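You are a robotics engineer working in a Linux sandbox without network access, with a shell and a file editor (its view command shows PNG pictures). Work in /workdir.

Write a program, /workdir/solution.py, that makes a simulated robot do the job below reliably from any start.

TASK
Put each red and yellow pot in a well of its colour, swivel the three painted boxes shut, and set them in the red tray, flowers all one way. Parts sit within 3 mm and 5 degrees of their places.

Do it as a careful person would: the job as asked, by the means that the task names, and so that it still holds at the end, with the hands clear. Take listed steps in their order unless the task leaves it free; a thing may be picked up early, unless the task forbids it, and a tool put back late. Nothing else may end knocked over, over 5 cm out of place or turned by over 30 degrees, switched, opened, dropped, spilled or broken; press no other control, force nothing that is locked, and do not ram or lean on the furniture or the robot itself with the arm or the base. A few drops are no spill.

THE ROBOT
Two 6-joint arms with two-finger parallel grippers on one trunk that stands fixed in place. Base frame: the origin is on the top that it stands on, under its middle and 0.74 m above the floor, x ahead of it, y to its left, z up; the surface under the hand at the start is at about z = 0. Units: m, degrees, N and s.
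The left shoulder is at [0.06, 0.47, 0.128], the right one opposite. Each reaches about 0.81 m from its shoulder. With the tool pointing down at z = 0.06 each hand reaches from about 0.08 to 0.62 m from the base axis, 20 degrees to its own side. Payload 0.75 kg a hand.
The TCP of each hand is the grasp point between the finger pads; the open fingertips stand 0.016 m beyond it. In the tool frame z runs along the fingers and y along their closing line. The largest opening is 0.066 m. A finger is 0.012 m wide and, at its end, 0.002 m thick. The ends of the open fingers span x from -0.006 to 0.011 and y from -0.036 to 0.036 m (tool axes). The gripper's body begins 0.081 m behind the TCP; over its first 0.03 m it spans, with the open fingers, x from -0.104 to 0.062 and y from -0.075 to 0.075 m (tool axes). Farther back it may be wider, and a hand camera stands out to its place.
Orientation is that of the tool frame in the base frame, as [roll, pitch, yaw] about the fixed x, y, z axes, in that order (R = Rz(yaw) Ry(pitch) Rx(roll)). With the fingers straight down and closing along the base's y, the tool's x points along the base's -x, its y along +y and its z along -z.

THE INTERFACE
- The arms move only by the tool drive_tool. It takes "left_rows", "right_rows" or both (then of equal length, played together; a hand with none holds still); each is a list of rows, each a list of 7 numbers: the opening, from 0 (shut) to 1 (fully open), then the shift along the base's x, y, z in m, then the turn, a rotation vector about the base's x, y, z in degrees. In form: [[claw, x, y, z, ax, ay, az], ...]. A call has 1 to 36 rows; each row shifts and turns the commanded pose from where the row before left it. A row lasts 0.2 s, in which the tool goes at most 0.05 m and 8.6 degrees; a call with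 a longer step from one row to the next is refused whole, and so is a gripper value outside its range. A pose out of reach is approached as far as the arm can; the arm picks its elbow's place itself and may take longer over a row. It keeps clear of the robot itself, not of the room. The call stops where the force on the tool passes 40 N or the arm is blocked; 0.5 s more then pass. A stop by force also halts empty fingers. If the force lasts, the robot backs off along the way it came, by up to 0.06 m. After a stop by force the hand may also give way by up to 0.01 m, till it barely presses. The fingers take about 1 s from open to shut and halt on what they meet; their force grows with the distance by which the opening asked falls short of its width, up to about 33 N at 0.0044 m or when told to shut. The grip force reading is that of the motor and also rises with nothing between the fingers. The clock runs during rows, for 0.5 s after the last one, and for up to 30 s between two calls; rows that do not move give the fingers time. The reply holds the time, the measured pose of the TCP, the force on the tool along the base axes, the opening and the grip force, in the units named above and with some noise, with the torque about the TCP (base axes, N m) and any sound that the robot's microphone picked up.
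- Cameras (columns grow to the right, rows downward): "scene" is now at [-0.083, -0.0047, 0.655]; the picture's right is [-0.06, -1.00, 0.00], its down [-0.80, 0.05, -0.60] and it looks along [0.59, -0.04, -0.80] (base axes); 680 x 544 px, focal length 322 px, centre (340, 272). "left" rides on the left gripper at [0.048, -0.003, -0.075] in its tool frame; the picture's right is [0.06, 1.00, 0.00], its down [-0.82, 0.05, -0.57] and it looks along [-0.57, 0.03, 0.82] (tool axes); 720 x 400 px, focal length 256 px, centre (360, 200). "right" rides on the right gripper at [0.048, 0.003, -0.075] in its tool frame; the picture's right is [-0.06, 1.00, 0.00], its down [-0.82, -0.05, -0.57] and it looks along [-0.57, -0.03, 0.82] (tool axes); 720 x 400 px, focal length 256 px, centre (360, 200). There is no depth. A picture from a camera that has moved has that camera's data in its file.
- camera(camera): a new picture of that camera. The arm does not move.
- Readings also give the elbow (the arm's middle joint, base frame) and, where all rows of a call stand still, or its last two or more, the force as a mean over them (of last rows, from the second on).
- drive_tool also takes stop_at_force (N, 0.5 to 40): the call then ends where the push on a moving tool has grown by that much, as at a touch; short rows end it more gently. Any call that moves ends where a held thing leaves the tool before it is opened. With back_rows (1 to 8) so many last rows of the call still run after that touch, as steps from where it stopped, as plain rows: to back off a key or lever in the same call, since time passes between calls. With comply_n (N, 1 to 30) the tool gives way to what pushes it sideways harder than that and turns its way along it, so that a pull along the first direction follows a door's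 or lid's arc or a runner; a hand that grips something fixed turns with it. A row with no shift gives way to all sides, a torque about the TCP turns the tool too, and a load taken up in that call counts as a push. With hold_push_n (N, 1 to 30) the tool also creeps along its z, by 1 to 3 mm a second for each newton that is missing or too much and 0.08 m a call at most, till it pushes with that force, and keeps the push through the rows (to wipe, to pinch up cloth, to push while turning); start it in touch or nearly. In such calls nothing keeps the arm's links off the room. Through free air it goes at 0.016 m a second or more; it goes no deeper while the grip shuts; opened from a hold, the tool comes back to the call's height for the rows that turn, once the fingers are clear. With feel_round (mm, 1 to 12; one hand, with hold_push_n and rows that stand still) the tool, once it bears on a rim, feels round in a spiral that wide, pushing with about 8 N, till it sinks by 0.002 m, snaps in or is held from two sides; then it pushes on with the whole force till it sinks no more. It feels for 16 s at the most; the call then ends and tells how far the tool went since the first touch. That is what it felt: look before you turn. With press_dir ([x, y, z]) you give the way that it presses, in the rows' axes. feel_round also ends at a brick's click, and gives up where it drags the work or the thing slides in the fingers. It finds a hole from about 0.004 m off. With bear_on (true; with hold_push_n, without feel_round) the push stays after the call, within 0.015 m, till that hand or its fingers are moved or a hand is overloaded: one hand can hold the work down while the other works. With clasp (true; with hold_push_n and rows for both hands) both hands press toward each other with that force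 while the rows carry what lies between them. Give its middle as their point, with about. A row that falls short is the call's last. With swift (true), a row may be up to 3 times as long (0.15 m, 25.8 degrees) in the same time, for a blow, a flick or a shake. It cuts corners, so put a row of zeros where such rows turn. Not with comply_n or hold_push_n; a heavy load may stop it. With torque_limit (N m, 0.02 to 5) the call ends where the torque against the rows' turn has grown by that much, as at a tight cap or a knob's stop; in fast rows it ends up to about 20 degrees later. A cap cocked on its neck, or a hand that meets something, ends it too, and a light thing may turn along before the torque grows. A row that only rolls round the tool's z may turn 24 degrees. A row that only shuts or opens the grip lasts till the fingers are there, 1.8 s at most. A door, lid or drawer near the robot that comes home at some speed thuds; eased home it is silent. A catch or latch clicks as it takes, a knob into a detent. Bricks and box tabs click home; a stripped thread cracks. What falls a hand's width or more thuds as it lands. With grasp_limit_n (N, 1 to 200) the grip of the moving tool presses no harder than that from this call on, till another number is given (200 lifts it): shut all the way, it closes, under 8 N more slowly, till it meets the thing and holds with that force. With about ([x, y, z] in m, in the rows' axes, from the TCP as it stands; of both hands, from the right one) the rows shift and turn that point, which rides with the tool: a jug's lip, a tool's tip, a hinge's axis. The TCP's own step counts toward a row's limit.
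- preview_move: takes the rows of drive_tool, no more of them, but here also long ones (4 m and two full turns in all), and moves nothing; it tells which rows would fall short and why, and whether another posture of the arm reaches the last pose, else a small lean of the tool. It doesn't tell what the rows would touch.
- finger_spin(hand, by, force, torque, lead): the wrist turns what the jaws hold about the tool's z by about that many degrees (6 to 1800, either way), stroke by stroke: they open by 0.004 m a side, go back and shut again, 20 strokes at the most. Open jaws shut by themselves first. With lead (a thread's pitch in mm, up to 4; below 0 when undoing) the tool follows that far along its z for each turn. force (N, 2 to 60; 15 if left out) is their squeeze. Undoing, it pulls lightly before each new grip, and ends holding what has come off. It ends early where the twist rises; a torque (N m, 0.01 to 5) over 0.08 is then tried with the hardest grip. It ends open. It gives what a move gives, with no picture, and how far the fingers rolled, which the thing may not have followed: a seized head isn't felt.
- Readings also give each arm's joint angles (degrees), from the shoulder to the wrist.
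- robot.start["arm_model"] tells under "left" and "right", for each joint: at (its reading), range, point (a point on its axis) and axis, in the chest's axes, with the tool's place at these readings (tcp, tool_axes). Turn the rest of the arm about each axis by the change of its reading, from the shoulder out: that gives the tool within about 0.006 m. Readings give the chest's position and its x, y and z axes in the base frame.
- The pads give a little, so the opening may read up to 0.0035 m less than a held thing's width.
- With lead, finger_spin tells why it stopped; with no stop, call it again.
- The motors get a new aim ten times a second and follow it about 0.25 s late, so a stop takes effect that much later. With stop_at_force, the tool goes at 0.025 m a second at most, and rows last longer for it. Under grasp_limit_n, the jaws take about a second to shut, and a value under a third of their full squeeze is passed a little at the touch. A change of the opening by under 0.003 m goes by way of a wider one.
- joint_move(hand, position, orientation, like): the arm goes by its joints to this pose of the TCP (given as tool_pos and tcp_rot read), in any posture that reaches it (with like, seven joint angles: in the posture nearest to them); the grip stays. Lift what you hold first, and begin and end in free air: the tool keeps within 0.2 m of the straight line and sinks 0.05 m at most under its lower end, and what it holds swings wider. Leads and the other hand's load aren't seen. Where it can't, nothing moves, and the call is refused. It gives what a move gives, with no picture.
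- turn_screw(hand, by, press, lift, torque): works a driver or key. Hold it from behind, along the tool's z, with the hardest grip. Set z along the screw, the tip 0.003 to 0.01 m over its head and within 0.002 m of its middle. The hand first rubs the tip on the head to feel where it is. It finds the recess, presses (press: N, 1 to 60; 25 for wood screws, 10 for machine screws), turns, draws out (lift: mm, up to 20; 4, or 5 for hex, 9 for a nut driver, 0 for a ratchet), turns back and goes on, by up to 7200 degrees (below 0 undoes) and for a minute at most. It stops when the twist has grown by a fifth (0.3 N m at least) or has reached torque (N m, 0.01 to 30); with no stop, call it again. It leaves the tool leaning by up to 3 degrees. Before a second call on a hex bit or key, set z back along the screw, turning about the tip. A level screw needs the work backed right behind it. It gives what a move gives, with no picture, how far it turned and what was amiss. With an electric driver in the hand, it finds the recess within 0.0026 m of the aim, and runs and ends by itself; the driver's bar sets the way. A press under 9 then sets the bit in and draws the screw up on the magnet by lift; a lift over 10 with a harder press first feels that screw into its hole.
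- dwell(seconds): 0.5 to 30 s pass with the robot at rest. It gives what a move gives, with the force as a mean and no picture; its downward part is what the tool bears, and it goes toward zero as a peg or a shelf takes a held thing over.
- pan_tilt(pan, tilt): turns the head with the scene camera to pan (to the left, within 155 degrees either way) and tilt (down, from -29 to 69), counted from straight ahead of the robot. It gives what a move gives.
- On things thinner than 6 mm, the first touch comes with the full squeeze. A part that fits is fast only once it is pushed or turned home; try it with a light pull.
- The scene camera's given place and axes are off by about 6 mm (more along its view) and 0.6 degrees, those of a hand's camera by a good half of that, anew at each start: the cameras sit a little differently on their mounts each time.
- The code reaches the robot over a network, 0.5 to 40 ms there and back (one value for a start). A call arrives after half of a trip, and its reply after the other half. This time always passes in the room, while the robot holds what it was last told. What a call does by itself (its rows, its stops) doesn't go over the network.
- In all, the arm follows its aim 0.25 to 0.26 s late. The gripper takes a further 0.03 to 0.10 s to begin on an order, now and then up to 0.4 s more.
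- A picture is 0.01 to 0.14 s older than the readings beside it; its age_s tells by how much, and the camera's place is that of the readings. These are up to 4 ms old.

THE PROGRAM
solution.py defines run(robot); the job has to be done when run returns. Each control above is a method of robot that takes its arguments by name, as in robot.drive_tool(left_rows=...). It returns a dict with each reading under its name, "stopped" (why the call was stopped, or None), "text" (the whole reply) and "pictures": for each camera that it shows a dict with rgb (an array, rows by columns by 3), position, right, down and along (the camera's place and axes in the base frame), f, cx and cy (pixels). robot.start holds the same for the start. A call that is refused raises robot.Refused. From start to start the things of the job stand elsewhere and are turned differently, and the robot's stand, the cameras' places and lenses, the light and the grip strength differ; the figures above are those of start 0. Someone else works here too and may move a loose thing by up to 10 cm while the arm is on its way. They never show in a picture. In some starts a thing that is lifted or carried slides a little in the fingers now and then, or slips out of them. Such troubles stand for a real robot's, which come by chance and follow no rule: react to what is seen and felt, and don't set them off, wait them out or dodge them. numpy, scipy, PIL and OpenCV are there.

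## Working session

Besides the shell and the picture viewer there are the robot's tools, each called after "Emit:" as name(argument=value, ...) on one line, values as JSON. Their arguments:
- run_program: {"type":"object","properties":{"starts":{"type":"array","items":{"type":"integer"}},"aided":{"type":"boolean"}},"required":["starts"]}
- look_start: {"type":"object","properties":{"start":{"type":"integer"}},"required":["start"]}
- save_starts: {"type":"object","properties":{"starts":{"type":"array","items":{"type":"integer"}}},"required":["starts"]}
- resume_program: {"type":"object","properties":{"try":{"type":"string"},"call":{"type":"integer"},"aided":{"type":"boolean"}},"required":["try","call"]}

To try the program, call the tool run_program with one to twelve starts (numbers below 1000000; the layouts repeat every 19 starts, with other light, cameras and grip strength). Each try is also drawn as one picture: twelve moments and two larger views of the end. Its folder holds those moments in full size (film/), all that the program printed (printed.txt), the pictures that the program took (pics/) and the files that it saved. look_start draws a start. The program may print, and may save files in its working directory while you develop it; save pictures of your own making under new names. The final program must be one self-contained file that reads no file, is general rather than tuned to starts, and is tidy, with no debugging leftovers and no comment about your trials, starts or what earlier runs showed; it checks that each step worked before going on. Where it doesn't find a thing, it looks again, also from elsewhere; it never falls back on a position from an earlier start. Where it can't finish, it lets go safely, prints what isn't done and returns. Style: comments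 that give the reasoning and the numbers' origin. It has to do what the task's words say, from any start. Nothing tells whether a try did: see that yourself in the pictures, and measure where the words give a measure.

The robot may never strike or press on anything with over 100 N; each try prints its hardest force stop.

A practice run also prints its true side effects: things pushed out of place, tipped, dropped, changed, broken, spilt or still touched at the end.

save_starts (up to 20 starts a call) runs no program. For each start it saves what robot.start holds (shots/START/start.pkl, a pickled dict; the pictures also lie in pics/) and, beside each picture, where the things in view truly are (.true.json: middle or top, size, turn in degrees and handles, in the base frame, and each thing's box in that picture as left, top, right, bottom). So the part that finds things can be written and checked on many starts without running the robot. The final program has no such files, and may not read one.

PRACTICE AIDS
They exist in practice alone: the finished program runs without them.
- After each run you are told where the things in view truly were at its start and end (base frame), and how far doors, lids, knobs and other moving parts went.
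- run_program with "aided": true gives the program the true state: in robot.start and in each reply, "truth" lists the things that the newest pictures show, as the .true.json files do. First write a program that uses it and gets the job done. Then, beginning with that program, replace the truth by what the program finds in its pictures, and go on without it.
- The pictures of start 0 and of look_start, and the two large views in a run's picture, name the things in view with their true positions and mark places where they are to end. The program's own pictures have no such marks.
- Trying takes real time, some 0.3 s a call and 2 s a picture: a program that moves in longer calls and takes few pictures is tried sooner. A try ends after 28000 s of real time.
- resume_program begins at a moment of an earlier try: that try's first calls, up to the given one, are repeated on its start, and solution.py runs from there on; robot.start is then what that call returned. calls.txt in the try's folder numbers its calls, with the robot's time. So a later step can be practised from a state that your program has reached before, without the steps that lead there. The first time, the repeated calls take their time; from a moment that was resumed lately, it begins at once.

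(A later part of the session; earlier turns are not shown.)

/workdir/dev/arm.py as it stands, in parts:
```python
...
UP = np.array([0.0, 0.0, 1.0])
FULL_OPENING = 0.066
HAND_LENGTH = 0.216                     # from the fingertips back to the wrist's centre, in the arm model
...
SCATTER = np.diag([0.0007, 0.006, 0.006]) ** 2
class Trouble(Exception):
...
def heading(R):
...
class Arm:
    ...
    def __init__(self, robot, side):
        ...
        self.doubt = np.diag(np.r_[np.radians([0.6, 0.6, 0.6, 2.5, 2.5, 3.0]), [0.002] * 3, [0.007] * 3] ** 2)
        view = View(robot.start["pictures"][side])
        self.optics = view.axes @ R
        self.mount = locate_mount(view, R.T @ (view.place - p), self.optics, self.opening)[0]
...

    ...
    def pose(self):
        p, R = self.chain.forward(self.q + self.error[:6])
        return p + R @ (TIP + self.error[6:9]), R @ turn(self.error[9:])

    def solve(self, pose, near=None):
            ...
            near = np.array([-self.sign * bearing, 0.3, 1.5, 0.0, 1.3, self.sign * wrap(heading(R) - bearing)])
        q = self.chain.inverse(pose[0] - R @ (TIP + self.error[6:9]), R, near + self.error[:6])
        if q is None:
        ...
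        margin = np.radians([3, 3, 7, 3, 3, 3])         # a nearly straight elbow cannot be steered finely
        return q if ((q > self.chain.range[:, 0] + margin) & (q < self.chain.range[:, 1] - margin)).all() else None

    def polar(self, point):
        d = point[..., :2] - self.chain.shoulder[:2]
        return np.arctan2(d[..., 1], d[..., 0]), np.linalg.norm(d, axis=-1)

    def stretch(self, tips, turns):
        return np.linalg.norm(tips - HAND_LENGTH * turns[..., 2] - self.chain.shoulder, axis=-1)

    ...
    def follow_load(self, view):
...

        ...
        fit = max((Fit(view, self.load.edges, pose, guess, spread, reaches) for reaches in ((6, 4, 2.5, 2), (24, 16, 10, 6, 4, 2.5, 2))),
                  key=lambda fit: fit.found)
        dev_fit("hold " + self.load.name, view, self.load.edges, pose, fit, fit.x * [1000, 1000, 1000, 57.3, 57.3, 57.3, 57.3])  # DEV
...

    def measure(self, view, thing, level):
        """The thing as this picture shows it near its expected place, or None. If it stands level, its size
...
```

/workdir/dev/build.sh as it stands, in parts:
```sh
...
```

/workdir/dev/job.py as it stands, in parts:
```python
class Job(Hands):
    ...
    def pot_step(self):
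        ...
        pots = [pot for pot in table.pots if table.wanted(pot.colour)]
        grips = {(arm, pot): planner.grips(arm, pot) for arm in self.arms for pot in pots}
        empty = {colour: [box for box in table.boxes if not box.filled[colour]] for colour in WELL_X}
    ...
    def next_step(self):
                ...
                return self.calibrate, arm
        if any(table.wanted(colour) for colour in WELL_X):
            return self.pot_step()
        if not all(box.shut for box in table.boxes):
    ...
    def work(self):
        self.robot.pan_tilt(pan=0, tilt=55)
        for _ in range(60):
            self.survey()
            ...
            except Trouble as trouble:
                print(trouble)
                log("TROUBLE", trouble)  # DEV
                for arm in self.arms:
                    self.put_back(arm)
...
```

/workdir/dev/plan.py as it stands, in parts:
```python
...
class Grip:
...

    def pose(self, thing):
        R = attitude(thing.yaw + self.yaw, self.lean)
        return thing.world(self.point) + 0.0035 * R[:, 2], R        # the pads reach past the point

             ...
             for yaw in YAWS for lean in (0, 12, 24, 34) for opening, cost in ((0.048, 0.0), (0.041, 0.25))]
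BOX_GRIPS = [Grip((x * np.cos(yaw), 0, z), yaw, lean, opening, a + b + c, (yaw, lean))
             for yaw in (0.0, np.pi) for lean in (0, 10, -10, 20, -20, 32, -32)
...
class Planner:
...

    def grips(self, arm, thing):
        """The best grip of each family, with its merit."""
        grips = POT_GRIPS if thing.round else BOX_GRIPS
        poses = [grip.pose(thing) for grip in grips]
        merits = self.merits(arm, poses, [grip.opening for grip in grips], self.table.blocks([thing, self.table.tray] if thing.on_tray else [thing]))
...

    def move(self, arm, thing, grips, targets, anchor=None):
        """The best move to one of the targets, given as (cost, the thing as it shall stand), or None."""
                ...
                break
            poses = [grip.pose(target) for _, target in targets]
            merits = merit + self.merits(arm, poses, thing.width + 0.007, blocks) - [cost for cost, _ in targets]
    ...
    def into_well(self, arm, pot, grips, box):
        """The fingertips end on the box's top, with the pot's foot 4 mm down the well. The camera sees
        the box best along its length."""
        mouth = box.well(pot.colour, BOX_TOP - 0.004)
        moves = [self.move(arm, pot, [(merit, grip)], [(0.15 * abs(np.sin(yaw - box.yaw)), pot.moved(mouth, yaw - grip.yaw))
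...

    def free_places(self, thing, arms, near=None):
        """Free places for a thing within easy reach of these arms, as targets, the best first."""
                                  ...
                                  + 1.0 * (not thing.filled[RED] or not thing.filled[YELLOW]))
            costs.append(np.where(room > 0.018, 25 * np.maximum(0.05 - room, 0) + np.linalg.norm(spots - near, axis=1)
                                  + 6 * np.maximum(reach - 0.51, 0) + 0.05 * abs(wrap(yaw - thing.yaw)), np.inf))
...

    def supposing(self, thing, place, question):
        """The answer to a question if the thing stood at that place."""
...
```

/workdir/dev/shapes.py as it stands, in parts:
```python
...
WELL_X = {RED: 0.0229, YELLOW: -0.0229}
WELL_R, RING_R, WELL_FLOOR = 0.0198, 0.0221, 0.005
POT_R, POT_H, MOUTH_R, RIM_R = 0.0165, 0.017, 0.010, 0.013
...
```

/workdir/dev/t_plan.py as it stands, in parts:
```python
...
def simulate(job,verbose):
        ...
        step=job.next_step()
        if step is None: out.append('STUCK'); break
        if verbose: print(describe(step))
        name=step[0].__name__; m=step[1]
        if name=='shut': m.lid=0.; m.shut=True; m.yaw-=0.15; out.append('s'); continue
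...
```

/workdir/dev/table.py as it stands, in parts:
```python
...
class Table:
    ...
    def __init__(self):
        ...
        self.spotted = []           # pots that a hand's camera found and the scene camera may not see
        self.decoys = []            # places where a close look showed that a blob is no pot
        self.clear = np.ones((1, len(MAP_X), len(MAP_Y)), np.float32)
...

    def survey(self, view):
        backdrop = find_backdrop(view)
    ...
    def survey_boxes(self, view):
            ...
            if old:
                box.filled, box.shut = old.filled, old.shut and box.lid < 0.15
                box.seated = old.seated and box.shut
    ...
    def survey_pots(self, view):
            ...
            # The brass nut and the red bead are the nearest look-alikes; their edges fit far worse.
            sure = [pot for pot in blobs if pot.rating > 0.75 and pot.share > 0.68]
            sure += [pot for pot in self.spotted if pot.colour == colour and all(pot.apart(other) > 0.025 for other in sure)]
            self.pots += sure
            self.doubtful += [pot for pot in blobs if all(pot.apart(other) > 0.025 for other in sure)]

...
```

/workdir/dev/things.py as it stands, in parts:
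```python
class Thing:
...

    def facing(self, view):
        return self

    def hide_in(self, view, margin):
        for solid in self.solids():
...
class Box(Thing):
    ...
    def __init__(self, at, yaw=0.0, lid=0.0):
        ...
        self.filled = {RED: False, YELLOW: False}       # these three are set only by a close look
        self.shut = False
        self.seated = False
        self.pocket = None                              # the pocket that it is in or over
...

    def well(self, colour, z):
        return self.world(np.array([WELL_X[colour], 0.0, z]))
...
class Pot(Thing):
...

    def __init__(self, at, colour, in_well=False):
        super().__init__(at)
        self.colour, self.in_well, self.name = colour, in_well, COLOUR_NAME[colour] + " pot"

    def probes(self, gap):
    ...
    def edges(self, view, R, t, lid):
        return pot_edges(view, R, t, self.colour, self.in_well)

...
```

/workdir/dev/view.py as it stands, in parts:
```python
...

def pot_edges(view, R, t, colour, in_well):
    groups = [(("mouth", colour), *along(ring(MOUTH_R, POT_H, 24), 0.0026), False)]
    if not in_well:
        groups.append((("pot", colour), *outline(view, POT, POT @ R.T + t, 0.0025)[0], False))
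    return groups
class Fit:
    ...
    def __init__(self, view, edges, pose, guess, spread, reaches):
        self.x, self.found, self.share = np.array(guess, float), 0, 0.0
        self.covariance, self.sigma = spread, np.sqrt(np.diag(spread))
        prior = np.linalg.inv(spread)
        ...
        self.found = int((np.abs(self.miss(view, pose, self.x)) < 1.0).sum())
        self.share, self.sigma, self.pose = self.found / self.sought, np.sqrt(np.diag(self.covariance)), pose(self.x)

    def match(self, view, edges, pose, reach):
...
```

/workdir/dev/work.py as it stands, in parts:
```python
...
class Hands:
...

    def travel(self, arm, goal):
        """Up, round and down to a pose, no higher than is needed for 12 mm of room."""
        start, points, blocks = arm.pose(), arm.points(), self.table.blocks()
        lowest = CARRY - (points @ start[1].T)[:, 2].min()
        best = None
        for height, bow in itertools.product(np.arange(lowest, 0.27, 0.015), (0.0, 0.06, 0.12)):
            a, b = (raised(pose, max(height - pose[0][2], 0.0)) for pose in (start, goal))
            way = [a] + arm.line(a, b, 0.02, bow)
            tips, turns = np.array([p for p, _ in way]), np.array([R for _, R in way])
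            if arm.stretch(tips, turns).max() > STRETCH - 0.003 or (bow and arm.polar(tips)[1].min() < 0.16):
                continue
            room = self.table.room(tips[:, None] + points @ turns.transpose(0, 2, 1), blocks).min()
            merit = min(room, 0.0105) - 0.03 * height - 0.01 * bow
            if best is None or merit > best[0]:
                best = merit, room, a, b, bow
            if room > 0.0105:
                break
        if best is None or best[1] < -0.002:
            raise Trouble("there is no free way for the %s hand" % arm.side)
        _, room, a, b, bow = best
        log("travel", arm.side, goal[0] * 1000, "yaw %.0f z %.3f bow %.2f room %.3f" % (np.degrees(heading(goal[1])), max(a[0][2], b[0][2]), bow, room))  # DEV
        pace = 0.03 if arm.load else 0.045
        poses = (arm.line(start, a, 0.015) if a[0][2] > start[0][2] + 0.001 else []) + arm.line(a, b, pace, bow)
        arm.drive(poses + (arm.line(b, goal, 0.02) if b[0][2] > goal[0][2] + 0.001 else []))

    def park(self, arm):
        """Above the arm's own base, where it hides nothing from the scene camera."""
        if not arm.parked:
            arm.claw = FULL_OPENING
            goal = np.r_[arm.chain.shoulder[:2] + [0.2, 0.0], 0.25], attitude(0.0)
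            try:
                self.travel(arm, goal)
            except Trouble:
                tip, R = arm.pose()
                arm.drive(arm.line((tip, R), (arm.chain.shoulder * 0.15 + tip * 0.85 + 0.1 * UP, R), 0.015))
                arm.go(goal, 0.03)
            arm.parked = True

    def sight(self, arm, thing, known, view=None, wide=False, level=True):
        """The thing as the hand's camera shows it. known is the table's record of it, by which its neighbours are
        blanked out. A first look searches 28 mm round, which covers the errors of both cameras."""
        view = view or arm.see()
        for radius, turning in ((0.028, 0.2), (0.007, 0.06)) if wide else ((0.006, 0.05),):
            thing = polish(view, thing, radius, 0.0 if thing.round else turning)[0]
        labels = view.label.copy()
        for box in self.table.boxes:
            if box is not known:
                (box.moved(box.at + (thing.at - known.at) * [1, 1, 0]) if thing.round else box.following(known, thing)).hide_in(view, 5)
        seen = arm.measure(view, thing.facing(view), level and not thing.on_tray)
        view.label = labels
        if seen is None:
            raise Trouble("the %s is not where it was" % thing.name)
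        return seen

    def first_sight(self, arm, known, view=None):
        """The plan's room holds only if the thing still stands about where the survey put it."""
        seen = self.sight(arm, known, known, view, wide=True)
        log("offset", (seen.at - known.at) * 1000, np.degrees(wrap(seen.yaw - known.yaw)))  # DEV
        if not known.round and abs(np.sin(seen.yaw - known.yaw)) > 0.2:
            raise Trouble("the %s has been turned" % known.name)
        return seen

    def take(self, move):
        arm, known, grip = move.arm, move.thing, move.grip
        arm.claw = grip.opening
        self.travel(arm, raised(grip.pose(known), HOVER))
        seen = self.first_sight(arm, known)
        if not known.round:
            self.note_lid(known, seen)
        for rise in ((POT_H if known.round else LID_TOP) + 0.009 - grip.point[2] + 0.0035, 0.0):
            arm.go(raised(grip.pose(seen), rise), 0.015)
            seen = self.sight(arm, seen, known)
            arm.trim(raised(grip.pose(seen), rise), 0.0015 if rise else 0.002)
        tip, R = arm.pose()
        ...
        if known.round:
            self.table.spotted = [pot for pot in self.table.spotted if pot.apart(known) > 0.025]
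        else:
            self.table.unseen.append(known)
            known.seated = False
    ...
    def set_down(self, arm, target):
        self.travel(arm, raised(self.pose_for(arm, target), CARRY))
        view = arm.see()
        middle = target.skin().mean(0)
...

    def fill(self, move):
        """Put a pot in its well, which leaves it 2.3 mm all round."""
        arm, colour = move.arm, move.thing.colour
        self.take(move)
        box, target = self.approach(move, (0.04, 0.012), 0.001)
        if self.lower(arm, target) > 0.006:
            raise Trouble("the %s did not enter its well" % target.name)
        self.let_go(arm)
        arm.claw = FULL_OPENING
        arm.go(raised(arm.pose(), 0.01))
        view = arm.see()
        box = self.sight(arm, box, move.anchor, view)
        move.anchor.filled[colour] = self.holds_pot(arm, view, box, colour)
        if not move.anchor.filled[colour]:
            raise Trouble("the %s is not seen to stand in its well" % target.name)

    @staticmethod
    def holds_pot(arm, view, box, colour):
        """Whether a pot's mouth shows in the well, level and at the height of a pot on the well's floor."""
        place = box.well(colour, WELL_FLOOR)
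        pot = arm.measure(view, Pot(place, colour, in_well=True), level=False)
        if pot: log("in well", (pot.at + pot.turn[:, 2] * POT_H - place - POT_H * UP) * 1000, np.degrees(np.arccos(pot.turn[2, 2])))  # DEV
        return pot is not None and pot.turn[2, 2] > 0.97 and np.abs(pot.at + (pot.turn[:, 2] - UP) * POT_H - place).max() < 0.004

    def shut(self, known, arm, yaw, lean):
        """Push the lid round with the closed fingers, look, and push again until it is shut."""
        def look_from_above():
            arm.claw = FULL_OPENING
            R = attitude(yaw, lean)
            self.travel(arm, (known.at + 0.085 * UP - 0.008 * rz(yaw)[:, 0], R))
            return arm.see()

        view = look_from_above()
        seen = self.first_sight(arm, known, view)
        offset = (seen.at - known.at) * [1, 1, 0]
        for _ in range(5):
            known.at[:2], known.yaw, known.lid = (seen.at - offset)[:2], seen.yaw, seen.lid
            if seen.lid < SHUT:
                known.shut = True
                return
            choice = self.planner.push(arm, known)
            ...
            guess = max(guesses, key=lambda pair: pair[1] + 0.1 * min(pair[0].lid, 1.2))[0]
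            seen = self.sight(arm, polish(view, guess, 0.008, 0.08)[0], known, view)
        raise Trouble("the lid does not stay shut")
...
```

View /workdir/v/a.png

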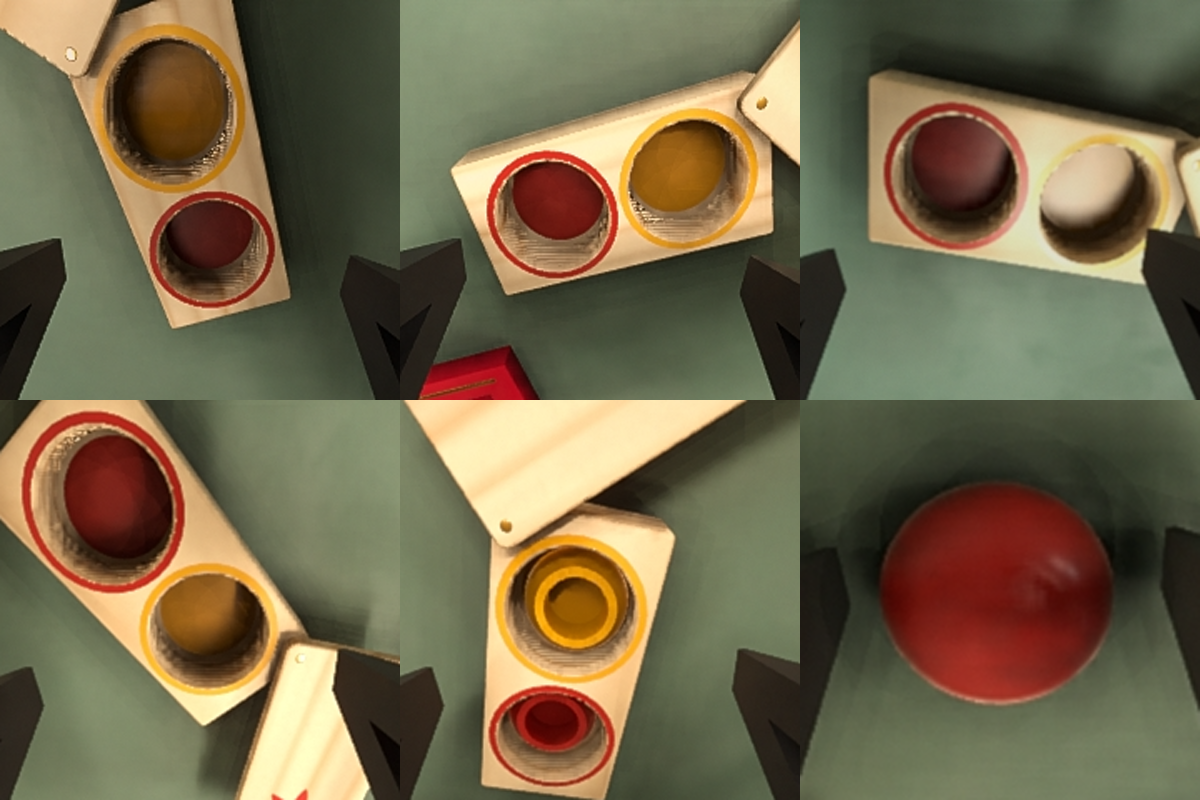

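```bash
cd /workdir/dev; cat > /tmp/p1.py <<'E'
import re
def sub(f,a,b,n=1):
    s=open(f).read(); assert s.count(a)>=1,(f,a); open(f,'w').write(s.replace(a,b) if n==0 else s.replace(a,b,n))
E
cat > /tmp/e.py <<'E'
exec(open('/tmp/p1.py').read())
sub('shapes.py','0.0198, 0.0221, 0.005','0.0198, 0.0221, 0.0025')
sub('view.py','''def pot_edges(view, R, t, colour, in_well):
    groups = [(("mouth", colour), *along(ring(MOUTH_R, POT_H, 24), 0.0026), False)]
    if not in_well:
''','''def pot_edges(view, R, t, colour, mouth, belly):
    groups = [(("mouth", colour), *along(ring(MOUTH_R, POT_H, 24), 0.0026), False)] if mouth else []
    if belly:
''')
sub('view.py','''        self.x, self.found, self.share = np.array(guess, float), 0, 0.0
''','''        self.x, self.found, self.share, self.merit = np.array(guess, float), 0, 0.0, -np.inf
''')
sub('view.py','''        self.share, self.sigma, self.pose = self.found / self.sought, np.sqrt(np.diag(self.covariance)), pose(self.x)
''','''        self.share, self.merit = self.found / self.sought, self.found - 0.5 * (self.sought - self.found)
        self.sigma, self.pose = np.sqrt(np.diag(self.covariance)), pose(self.x)
''')
sub('things.py','''    def __init__(self, at, colour, in_well=False):
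        super().__init__(at)
        self.colour, self.in_well, self.name = colour, in_well, COLOUR_NAME[colour] + " pot"
''','''    def __init__(self, at, colour, in_well=False, upright=True):
        super().__init__(at)
        self.colour, self.in_well, self.upright, self.name = colour, in_well, upright, COLOUR_NAME[colour] + " pot"

    def guises(self, view):
        """A pot that has been dropped may stand on its head; then it shows no mouth."""
        return [Pot(self.at, self.colour, self.in_well, upright) for upright in (True, False)]
''')
sub('things.py','pot_edges(view, R, t, self.colour, self.in_well)','pot_edges(view, R, t, self.colour, self.upright, not self.in_well)')
sub('things.py','''    def facing(self, view):
        return self

''','''    def guises(self, view):
        """The ways round in which it may stand at this place."""
        return [self]

''')
sub('things.py','''    def well(self, colour, z):''','''    def guises(self, view):
        return [self.facing(view)]

    def well(self, colour, z):''')
sub('things.py','''        self.shut = False
''','''        self.checked = True                             # false while it is unknown what its wells hold
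        self.shut = False
''')
sub('table.py','box.filled, box.shut = old.filled, old.shut and box.lid < 0.15','box.filled, box.checked, box.shut = old.filled, old.checked, old.shut and box.lid < 0.15')
sub('table.py','if pot.rating > 0.75 and pot.share > 0.68]','if pot.rating > (0.75 if pot.share > 0.68 else 0.92)]')
# arm: registration and several guesses
sub('arm.py','''        view = View(robot.start["pictures"][side])
''','''        # The arm's base turn and shift against the scene camera's map, which is itself off by 6 mm and 0.6 degrees.
        self.shift, self.map_doubt = np.zeros(3), np.diag([0.025, 0.008, 0.008]) ** 2
        view = View(robot.start["pictures"][side])
''')
sub('arm.py','return p + R @ (TIP + self.error[6:9]), R @ turn(self.error[9:])','return p + R @ (TIP + self.error[6:9]) + self.shift, R @ turn(self.error[9:])')
sub('arm.py','self.chain.inverse(pose[0] - R @ (TIP + self.error[6:9]), R, near + self.error[:6])','self.chain.inverse(pose[0] - self.shift - R @ (TIP + self.error[6:9]), R, near + self.error[:6])')
sub('arm.py','''        return q if ((q > self.chain.range[:, 0] + margin) & (q < self.chain.range[:, 1] - margin)).all() else None
''','''        inside = ((q > self.chain.range[:, 0] + margin) & (q < self.chain.range[:, 1] - margin)).all()
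        return q if inside and q[4] > 0.2 else None     # a straight wrist would have to flip over
''')
sub('arm.py','''        d = point[..., :2] - self.chain.shoulder[:2]
''','''        d = point[..., :2] - self.chain.shoulder[:2]
''')
sub('arm.py','np.linalg.norm(tips - HAND_LENGTH * turns[..., 2] - self.chain.shoulder, axis=-1)','np.linalg.norm(tips - self.shift - HAND_LENGTH * turns[..., 2] - self.chain.shoulder, axis=-1)')
s=open('arm.py').read(); i=s.index('    def measure(')
s=s[:i]+'''    def measure(self, view, guesses, level):
        """The thing as this picture shows it near the best of the guesses, or None. If it stands level, its size
        and slant in the picture also tell the hand's true height and tilt, which refines the arm's errors."""
        tip, R = self.pose()
        effect = np.c_[self.chain.jacobian(self.q + self.error[:6]), block_diag(R, R)][2:5]
        expected = effect @ self.doubt @ effect.T + SCATTER if level else np.diag([0.008, 0.12, 0.12]) ** 2
        spread = block_diag(np.diag([0.008, 0.008, 0.1, 0.06]) ** 2, expected)

        def pose(x, z):
            correction = turn([x[5], x[6], 0.0])
            axes = view.axes @ correction.T
            place = tip + x[4] * UP + correction @ (view.place - tip)
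            return axes @ rz(x[2]), axes @ (np.r_[x[:2], z] - place), x[3]

        fits = [(Fit(view, thing.edges, functools.partial(pose, z=thing.at[2]), np.r_[thing.at[:2], thing.yaw, thing.lid, 0, 0, 0],
                     spread, (12, 8, 5, 3, 2)), thing) for thing in guesses]
        fit, thing = max(fits, key=lambda pair: pair[0].merit)
        dev_fit(thing.name + ("" if getattr(thing, "upright", 1) else " INVERTED"), view, thing.edges, functools.partial(pose, z=thing.at[2]), fit, np.r_[fit.x * [1000, 1000, 57.3, 57.3, 1000, 57.3, 57.3], fit.sigma[:3] * [1000, 1000, 57.3]])  # DEV
        if fit.share < thing.least_share or fit.found < 15:
            return None
        if level and not thing.round and fit.share > 0.65:
            gain = self.doubt @ effect.T @ np.linalg.inv(expected)
            self.error = self.error + gain @ fit.x[4:]
            self.doubt = self.doubt - gain @ (expected - fit.covariance[4:, 4:]) @ gain.T
            self.relocate(view)
        turned, at, lid = fit.pose
        seen = thing.moved(view.place + view.axes.T @ at, heading(view.axes.T @ turned), lid)
        seen.turn = view.axes.T @ turned
        return seen

    def relocate(self, view):
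        tip, R = self.pose()
        view.place, view.axes = tip + R @ (self.mount - TIP), self.optics @ R.T

    def register(self, view, seen, known):
        """Draw the arm's idea of the table toward the scene camera's, by a thing that both have seen,
        so that obstacles are where the map has them. Returns the thing seen, in the new terms."""
        effect = np.c_[self.chain.jacobian(self.q)[:2, 0], np.eye(2)]
        effect[:, 0] = np.cross(self.chain.axes[0], seen.at - self.chain.shoulder)[:2]
        self.map_doubt = self.map_doubt + np.diag([0.0, 0.002, 0.002]) ** 2     # the two maps differ in scale too
        expected, miss = effect @ self.map_doubt @ effect.T + np.eye(2) * 0.0025 ** 2, (known.at - seen.at)[:2]
        if miss @ np.linalg.solve(expected, miss) > 3.5 ** 2:                    # it has been moved meanwhile
            return seen
        gain = self.map_doubt @ effect.T @ np.linalg.inv(expected)
        change, place, axes = gain @ miss, view.place, view.axes
        self.error[0] += change[0]
        self.shift[:2] += change[1:]
        self.map_doubt = self.map_doubt - gain @ effect @ self.map_doubt
        self.relocate(view)
        swing = view.axes.T @ axes
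        seen.at, seen.turn = view.place + swing @ (seen.at - place), swing @ seen.turn
        seen.yaw = heading(seen.turn)
        return seen
'''
s=s.replace('''        effect = np.c_[self.chain.jacobian(self.q)[:2, 0], np.eye(2)]
        effect[:, 0] = np.cross(self.chain.axes[0], seen.at - self.chain.shoulder)[:2]
''','''        effect = np.c_[np.cross(self.chain.axes[0], seen.at - self.chain.shoulder)[:2], np.eye(2)]
''')
s=s.replace('key=lambda fit: fit.found)','key=lambda fit: fit.merit)')
open('arm.py','w').write(s)

s=open('work.py').read(); i=s.index('    def travel('); j=s.index('    def park(')
s=s[:i]+'''    def travel(self, arm, goal):
        """Up, round and down to a pose, with 16 mm of room beside the hand and 10 mm below it.
        A load goes no higher than it must, so that it cannot fall far."""
        start, points, blocks = arm.pose(), arm.points(), self.table.blocks()
        levels, best = np.arange(0.0, 0.26, 0.007), None
        for bow in (0.0, 0.06, 0.12):
            way = [start] + arm.line(start, goal, 0.025 if arm.load else 0.045, bow)
            tips, turns = np.array([p for p, _ in way]), np.array([R for _, R in way])
            outside = points @ turns.transpose(0, 2, 1)
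            floor = (0.012 if arm.load else CARRY) - outside[..., 2].min(1)
            if not arm.load:
                floor = np.maximum(floor, tips[:, 2])
            tries = tips[:, None] * [1, 1, 0] + (floor[:, None] + levels)[..., None] * UP
            room = np.minimum(self.table.room(tries[:, :, None] + outside[:, None] + 0.006 * UP, blocks).min(2), 0.016)
            room[arm.stretch(tries, turns[:, None]) > STRETCH - 0.003] = -1.0
            need = floor + levels[(room - 0.02 * levels).argmax(1)]
            need[[0, -1]] = np.maximum(need[[0, -1]], tips[[0, -1], 2])
            # Each height is reached a row early and kept a row longer, by steps of 20 mm at most.
            apart = np.abs(np.arange(len(way))[:, None] - np.arange(len(way)))
            tips[:, 2] = (need - 0.02 * np.maximum(apart - (1 if arm.load else 0), 0)).max(1)
            least = room.max(1).min()
            if arm.stretch(tips, turns).max() < STRETCH - 0.002 and not (bow and arm.polar(tips)[1].min() < 0.16):
                merit = least - 0.03 * tips[:, 2].mean() - 0.02 * bow
                if best is None or merit > best[0]:
                    best = merit, least, list(zip(tips, turns))
                if least >= 0.016 and tips[:, 2].max() < max(start[0][2], goal[0][2]) + 0.08:
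                    break
        if best is None or best[1] < 0.0:
            raise Trouble("there is no free way for the %s hand" % arm.side)
        way = best[2]
        log("travel", arm.side, goal[0] * 1000, "yaw %.0f room %.3f" % (np.degrees(heading(goal[1])), best[1]), "z", np.array([p[2] for p, _ in way[::2]]) * 1000)  # DEV
        up = arm.line(start, way[0], 0.015) if way[0][0][2] > start[0][2] + 0.001 else []
        down = arm.line(way[-1], goal, 0.02) if way[-1][0][2] > goal[0][2] + 0.001 else []
        arm.drive(up + way[1:] + down)

'''+s[j:]
i=s.index('    def sight('); j=s.index('    def take(')
s=s[:i]+'''    def sight(self, arm, thing, known, view=None, wide=False, level=True):
        """The thing as the hand's camera shows it. known is the table's record of it, by which its neighbours are
        blanked out. A first look searches 28 mm round, which covers the errors of both cameras."""
        view = view or arm.see()
        spots = grid(thing.at, 0.028 if wide else 0.008, 0.004, thing.at[2])
        swings = [0.0] if thing.round else np.linspace(-1, 1, 9) * (0.2 if wide else 0.06)
        ratings, yaws = search(view, thing.probes(view.fringe()), spots, thing.yaw + np.array(swings))
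        guesses = [thing.moved(spots[k], yaws[k]) for k in peaks(ratings, spots, 0.006, 4 if wide else 1)] + [thing]
        labels, likeliest = view.label.copy(), guesses[0]
        for box in self.table.boxes:
            if box is not known:
                shifted = box.moved(box.at + (likeliest.at - known.at) * [1, 1, 0])
                (shifted if thing.round else box.following(known, likeliest)).hide_in(view, 5)
        if wide:
            guesses = [guise for guess in guesses for guise in guess.guises(view)]
        seen = arm.measure(view, guesses, level and not thing.on_tray)
        view.label = labels
        if seen is None:
            raise Trouble("the %s is not where it was" % thing.name)
        return seen

    def first_sight(self, arm, known, view=None):
        """The plan's room holds only if the thing still stands about where the survey put it."""
        view = view or arm.see()
        seen = self.sight(arm, known, known, view, wide=True)
        log("offset", (seen.at - known.at) * 1000, np.round(np.degrees(wrap(seen.yaw - known.yaw))))  # DEV
        if not known.round and abs(np.sin(seen.yaw - known.yaw)) > 0.2:
            raise Trouble("the %s has been turned" % known.name)
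        return arm.register(view, seen, known)

'''+s[j:]
i=s.index('    def fill('); j=s.index('    def shut(')
s=s[:i]+'''    def fill(self, move):
        """Put a pot in its well, which leaves it 2.3 mm all round but has no room for the fingers to open:
        they stop 2 mm above the box, and the pot slides down the rest."""
        arm, known = move.arm, move.anchor
        self.take(move)
        known.checked = False
        box, target = self.approach(move, (0.035, 0.011), 0.001)
        if self.lower(arm, target, 0.0) > 0.006:
            raise Trouble("the %s did not enter its well" % target.name)
        if arm.pose()[0][2] < box.at[2] + BOX_TOP + 0.0005:
            arm.go(raised(arm.pose(), 0.003))
        arm.load = None
        arm.jaws(target.width + 0.006)
        if arm.opening < target.width + 0.004:      # the tips brace in the well and would lift the box
            arm.jaws(target.width - 0.008)
        arm.go(raised(arm.pose(), 0.02), 0.01)
        arm.claw = FULL_OPENING
        arm.go(raised(arm.pose(), 0.02))
        view = arm.see()
        box = self.sight(arm, box, known, view)
        known.filled[target.colour] = known.checked = self.holds_pot(arm, view, box, target.colour)
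        if not known.checked:
            raise Trouble("the %s is not seen to stand in its well" % target.name)

    @staticmethod
    def holds_pot(arm, view, box, colour):
        """Whether a pot's mouth shows in the well, level and at the height of a pot on the well's floor."""
        place = box.well(colour, WELL_FLOOR)
        pot = arm.measure(view, [Pot(place, colour, in_well=True)], level=False)
        if pot: log("in well", (pot.at + pot.turn[:, 2] * POT_H - place - POT_H * UP) * 1000, np.degrees(np.arccos(pot.turn[2, 2])))  # DEV
        return pot is not None and pot.turn[2, 2] > 0.97 and np.abs(pot.at + (pot.turn[:, 2] - UP) * POT_H - place).max() < 0.006

    def look_into(self, known, arm, pose):
        """Find out what the wells hold."""
        arm.claw = FULL_OPENING
        self.travel(arm, pose)
        view = arm.see()
        seen = self.first_sight(arm, known, view)
        for colour in WELL_X:
            known.filled[colour] = self.holds_pot(arm, view, seen, colour)
        known.checked = True

'''+s[j:]
s=s.replace('''seen = self.sight(arm, polish(view, guess, 0.008, 0.08)[0], known, view)''','''seen = self.sight(arm, polish(view, guess, 0.008, 0.08)[0].facing(view), known, view)''')
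s=s.replace('''        if not known.round:
            self.note_lid(known, seen)
''','''        if not known.round:
            self.note_lid(known, seen)
        elif seen.upright != known.upright:
            self.table.note(known, seen.upright)
            raise Trouble("the %s is %s" % (known.name, "upright" if seen.upright else "upside down"))
''')
s=s.replace("self.travel(arm, raised(self.pose_for(arm, target), CARRY))\n        view = arm.see()","self.travel(arm, raised(self.pose_for(arm, target), 0.025))\n        view = arm.see()")
s=s.replace('''    def fill(self, move):''','''    def turn_over(self, move):
        """Take a pot with the hand leaning back, and let it go just above the table with the hand leaning
        far forward: it is then past its side, and settles on its other face."""
        arm = move.arm
        self.take(move)
        tip, R = move.grip.pose(move.target, TIPPED)
        self.travel(arm, (tip + 0.02 * UP, R))
        arm.go((tip, R), 0.01)
        log("tipped", arm.pose()[0] * 1000, np.degrees(np.arccos((arm.pose()[1] @ arm.hold[0])[2, 2])))  # DEV
        arm.see()  # DEV
        arm.load = None
        arm.jaws(FULL_OPENING)
        arm.see()  # DEV
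        arm.go(raised(arm.pose(), 0.05))

    def fill(self, move):''')
open('work.py','w').write(s)

sub('table.py','''        self.decoys = []''','''        self.inverted = []          # pots that a hand's camera found upside down
        self.decoys = []''')
sub('table.py','''    def survey(self, view):''','''    def note(self, pot, upright):
        self.inverted = [other for other in self.inverted if other.apart(pot) > 0.02] + [pot] * (not upright)

    def survey(self, view):''')
sub('table.py','''            self.pots += sure
''','''            for pot in sure:
                pot.upright = all(pot.apart(other) > 0.01 for other in self.inverted)
            self.pots += sure
''')
sub('work.py','''            self.table.spotted = [pot for pot in self.table.spotted if pot.apart(known) > 0.025]
''','''            self.table.spotted = [pot for pot in self.table.spotted if pot.apart(known) > 0.025]
            self.table.note(known, True)
''')
sub('plan.py','''    def pose(self, thing):
        R = attitude(thing.yaw + self.yaw, self.lean)
''','''    def pose(self, thing, lean=None):
        R = attitude(thing.yaw + self.yaw, self.lean if lean is None else lean)
''')
sub('plan.py','''BOX_GRIPS = [''','''# To turn a pot over, the hand leans back and then forward as far as its body stays clear of the table.
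TIPPING_GRIPS = [Grip((0, 0, POT_H / 2), yaw, -35, 0.048, 0.0, yaw) for yaw in YAWS]
TIPPED, TIPPED_HEIGHT = np.radians(68.0), 0.026
BOX_GRIPS = [''')
sub('plan.py','''    def grips(self, arm, thing):
        """The best grip of each family, with its merit."""
        grips = POT_GRIPS if thing.round else BOX_GRIPS
''','''    def grips(self, arm, thing, grips=None):
        """The best grip of each family, with its merit."""
        grips = grips or (POT_GRIPS if thing.round else BOX_GRIPS)
''')
sub('plan.py','targets, anchor=None):','targets, anchor=None, lean=None):')
sub('plan.py','poses = [grip.pose(target) for _, target in targets]','poses = [grip.pose(target, lean) for _, target in targets]')
sub('plan.py','''        """The fingertips end on the box's top, with the pot's foot 4 mm down the well. The camera sees
        the box best along its length."""
        mouth = box.well(pot.colour, BOX_TOP - 0.004)''','''        """The pot's foot, which stands 5 mm out of the fingers, ends 2.5 mm down the well. The camera sees
        the box best along its length."""
        mouth = box.well(pot.colour, BOX_TOP - 0.0025)''')
sub('plan.py','''    def supposing(''','''    def turn_over(self, arm, pot):
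        """The pot may roll a little, so it is let go well away from everything else."""
        targets = [(cost + 0.3 * abs(lead), place.moved(place.at + TIPPED_HEIGHT * UP, arm.polar(place.at)[0] + lead))
                   for cost, place in self.free_places(pot, [arm], wanted=0.09)[:12] for lead in np.linspace(-0.8, 0.8, 5)]
        return best_of(self.move(arm, pot, [(merit, grip)], [(cost, target.moved(target.at, target.yaw - grip.yaw)) for cost, target in targets],
                                 lean=TIPPED) for merit, grip in sorted(self.grips(arm, pot, TIPPING_GRIPS), key=lambda pair: -pair[0])[:1])

    def look_down(self, box):
        """The best (arm, pose) from which to look into both wells of a box, or None."""
        options = []
        for arm in self.arms:
            bearing, radius = arm.polar(box.at)
            tip = box.at + 0.085 * UP - max(radius - 0.56, 0.0) * rz(bearing)[:, 0]
            turns = [(yaw, lean) for yaw in box.yaw + YAWS[::2] for lean in (0.0, 0.25)]
            poses = [(tip - 0.015 * rz(yaw)[:, 0] * (lean > 0), attitude(yaw, lean)) for yaw, lean in turns]
            merits = self.merits(arm, poses, FULL_OPENING, self.table.blocks()) - [0.2 * abs(np.cos(yaw - box.yaw)) + lean for yaw, lean in turns]
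            k = self.first_reachable(arm, merits, poses)
            if k is not None:
                options.append((merits[k], arm, poses[k]))
        return max(options, key=lambda option: option[0])[1:] if options else None

    def supposing(''')
sub('plan.py','def free_places(self, thing, arms, near=None):','def free_places(self, thing, arms, near=None, wanted=0.05):')
sub('plan.py','np.maximum(0.05 - room, 0)','np.maximum(wanted - room, 0)')
sub('job.py','''        grips = {(arm, pot): planner''','''        for pot in (pot for pot in pots if not pot.upright):
            move = best_of(planner.turn_over(arm, pot) for arm in self.arms)
            if move:
                return self.turn_over, move
            move = planner.aside(pot)
            if move:
                return self.carry_aside, move
        pots = [pot for pot in pots if pot.upright]
        grips = {(arm, pot): planner''')
sub('job.py','''        if any(table.wanted(colour) for colour in WELL_X):
''','''        for box in table.boxes:
            look = not box.checked and self.planner.look_down(box)
            if look:
                return self.look_into, box, *look
        if any(table.wanted(colour) for colour in WELL_X):
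''')
sub('job.py','''        for _ in range(60):''','''        setbacks = 0
        for _ in range(60):''')
sub('job.py','''            if step is None:
                return
''','''            if step is None or setbacks > 5:
                return
''')
sub('job.py','''                print(trouble)
''','''                print(trouble)
                setbacks += 1
''')
E
python3 /tmp/e.py && ./build.sh && python3 t_plan.py 2 5
cat > exp_flip.py <<'E'


def run(robot):
    dev_start(robot)
    job = Job(robot); robot.pan_tilt(pan=0, tilt=55); job.survey()
    arm = job.arms[1]; job.calibrate(arm)
    for n in range(8):
        job.survey()
        try:
            pot = min(job.table.pots, key=lambda p: np.linalg.norm(p.at[:2] - [0.3, -0.17]))
            move = job.planner.turn_over(arm, pot)
            if not move: print('no move'); return
            dev_step((job.turn_over, move)); job.turn_over(move)
        except Trouble as t:
            print(t); log('TROUBLE', t); job.put_back(arm)
E
```

```text
1885 ../solution.py
2 6 fffff!f!sssTTT 1.0172236178176264 4s
5 6 ffff!f!pfsssTTBT! 0.13511558435256832 5s
```

Emit:
run_program(starts=[2,7], aided=true)

```text
start 2: the program ran to its end; ended at 299 s after 179 calls; force stops 0; side effects: none; picture: runs/009_start2/film.png
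truly, at the start (base frame, m): red gift tray middle [0.307, 0.034, 0.008], turned -90.0 degrees; painted pine box middle [0.179, 0.211, 0.013], turned -92.0 degrees; yellow pot middle [0.227, -0.363, 0.009], turned -24.0 degrees; red pot middle [0.313, -0.132, 0.009], turned -106.0 degrees; painted pine box middle [0.489, 0.29, 0.013], turned -135.0 degrees; yellow pot middle [0.185, -0.02, 0.009], turned 177.0 degrees; red pot middle [0.413, -0.021, 0.009], turned 57.0 degrees; painted pine box middle [0.158, -0.284, 0.013], turned 6.0 degrees; yellow pot middle [0.089, -0.089, 0.009], turned 69.0 degrees; red pot middle [0.374, -0.315, 0.009], turned 28.0 degrees; gift set leaflet middle [0.559, -0.012, 0.133], turned -89.0 degrees; painted swivel lid middle [0.185, 0.3, 0.03], turned to 130.0 degrees (shut 0.0, open 135.0); brass top nut middle [0.248, -0.43, 0.023], turned -90.0 degrees; painted swivel lid middle [0.069, -0.29, 0.03], turned to 130.0 degrees (shut 0.0, open 135.0); painted swivel lid middle [0.553, 0.35, 0.03], turned to 130.0 degrees (shut 0.0, open 135.0); short lamp arm middle [0.338, -0.515, 0.012], turned -88.0 degrees
truly, at the end (base frame, m): red gift tray middle [0.307, 0.034, 0.008], turned -90.0 degrees; painted pine box middle [0.179, 0.211, 0.013], turned -92.0 degrees; yellow pot middle [0.133, -0.287, 0.011], turned -64.0 degrees; red pot middle [0.178, 0.191, 0.011], turned -140.0 degrees; painted pine box middle [0.49, 0.289, 0.013], turned -134.0 degrees; yellow pot middle [0.179, 0.235, 0.011], turned 175.0 degrees; red pot middle [0.473, 0.274, 0.011], turned -54.0 degrees; painted pine box middle [0.158, -0.284, 0.013], turned 6.0 degrees; yellow pot middle [0.505, 0.306, 0.011], turned 41.0 degrees; red pot middle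 [0.18, -0.282, 0.011], turned -1.0 degrees; green bead middle [0.243, -0.505, 0.028], turned -90.0 degrees; brass top nut middle [0.248, -0.43, 0.023], turned -90.0 degrees; red bead middle [0.243, -0.585, 0.02], turned -90.0 degrees; short lamp arm middle [0.338, -0.515, 0.012], turned -88.0 degrees; long lamp arm middle [0.413, -0.525, 0.012], turned -88.0 degrees; painted swivel lid middle [0.185, 0.3, 0.03], turned to 130.0 degrees (shut 0.0, open 135.0)
truly, parts that move: painted swivel lid turns from 0 (shut) to 135 (open) degrees: 130 at the start, 130 to 130 on the way, 130 at the end; painted swivel lid turns from 0 (shut) to 135 (open) degrees: 130 at the start, 130 to 130 on the way, 130 at the end; painted swivel lid turns from 0 (shut) to 135 (open) degrees: 130 at the start, 130 to 130 on the way, 130 at the end; painted swivel lid turns from 0 (shut) to 135 (open) degrees: 130 at the start, 130 to 130 on the way, 130 at the end; painted swivel lid turns from 0 (shut) to 135 (open) degrees: 130 at the start, 130 to 130 on the way, 130 at the end
the box is not where it was
the box is not where it was
the box is not where it was
the box is not where it was
the box is not where it was
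the box is not where it was
Not done: 3 lid(s) not shut; 3 box(es) not in the tray

start 7: the program ran to its end; ended at 462 s after 263 calls; force stops 0; side effects: none; picture: runs/009_start7/film.png
truly, at the start (base frame, m): red gift tray middle [0.289, 0.088, 0.008], turned -102.0 degrees; painted pine box middle [0.208, 0.324, 0.013], turned -119.0 degrees; yellow pot middle [0.479, 0.002, 0.009], turned 127.0 degrees; red pot middle [0.3, -0.144, 0.009], turned -145.0 degrees; painted pine box middle [0.44, 0.306, 0.013], turned 108.0 degrees; yellow pot middle [0.542, -0.232, 0.009], turned 77.0 degrees; red pot middle [0.146, -0.295, 0.009], turned -145.0 degrees; painted pine box middle [0.407, -0.19, 0.013], turned -57.0 degrees; yellow pot middle [0.074, -0.075, 0.009], turned -54.0 degrees; red pot middle [0.124, -0.197, 0.009], turned 171.0 degrees; painted swivel lid middle [0.362, -0.115, 0.03], turned to 130.0 degrees (shut 0.0, open 135.0); painted swivel lid middle [0.465, 0.221, 0.03], turned to 130.0 degrees (shut 0.0, open 135.0); painted swivel lid middle [0.253, 0.4, 0.03], turned to 130.0 degrees (shut 0.0, open 135.0); brass top nut middle [0.298, -0.38, 0.023], turned -90.0 degrees; gift set leaflet middle [0.635, 0.07, 0.133], turned -90.0 degrees; green bead middle [0.293, -0.455, 0.028], turned -90.0 degrees
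truly, at the end (base frame, m): red gift tray middle [0.289, 0.088, 0.008], turned -102.0 degrees; painted pine box middle [0.274, 0.022, 0.017], turned 168.0 degrees; painted pine box middle [0.288, 0.089, 0.017], turned 167.0 degrees; painted pine box middle [0.4, -0.2, 0.013], turned -69.0 degrees; green bead middle [0.293, -0.455, 0.028], turned -90.0 degrees; red bead middle [0.293, -0.535, 0.02], turned -90.0 degrees; brass top nut middle [0.298, -0.38, 0.023], turned -90.0 degrees; short lamp arm middle [0.388, -0.465, 0.012], turned -88.0 degrees; long lamp arm middle [0.463, -0.475, 0.012], turned -88.0 degrees; marble lamp base middle [0.338, -0.7, 0.084], turned -90.0 degrees; painted swivel lid middle [0.4, -0.2, 0.03], turned to -0.0 degrees (shut 0.0, open 135.0); painted swivel lid middle [0.288, 0.089, 0.034], turned to 0.0 degrees (shut 0.0, open 135.0)
truly, parts that move: painted swivel lid turns from 0 (shut) to 135 (open) degrees: 130 at the start, 130 to 130 on the way, 130 at the end; painted swivel lid turns from 0 (shut) to 135 (open) degrees: 130 at the start, 130 to 130 on the way, 130 at the end; painted swivel lid turns from 0 (shut) to 135 (open) degrees: 130 at the start, 130 to 130 on the way, 130 at the end; painted swivel lid turns from 0 (shut) to 135 (open) degrees: 130 at the start, 130 to 130.1 on the way, 130.1 at the end; painted swivel lid turns from 0 (shut) to 135 (open) degrees: 130.1 at the start, 130.1 to 130.1 on the way, 130.1 at the end; painted swivel lid turns from 0 (shut) to 135 (open) degrees: 130 at the start, 130 to 130 on the way, 130 at the end; painted swivel lid turns from 0 (shut) to 135 (open) degrees: 130.1 at the start, 130.1 to 130.1 on the way, 130.1 at the end; painted swivel lid turns from 0 (shut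) to 135 (open) degrees: -0 at the start, -0 to -0 on the way, -0 at the end
the box is not where it was
Not done: 1 box(es) not in the tray
```

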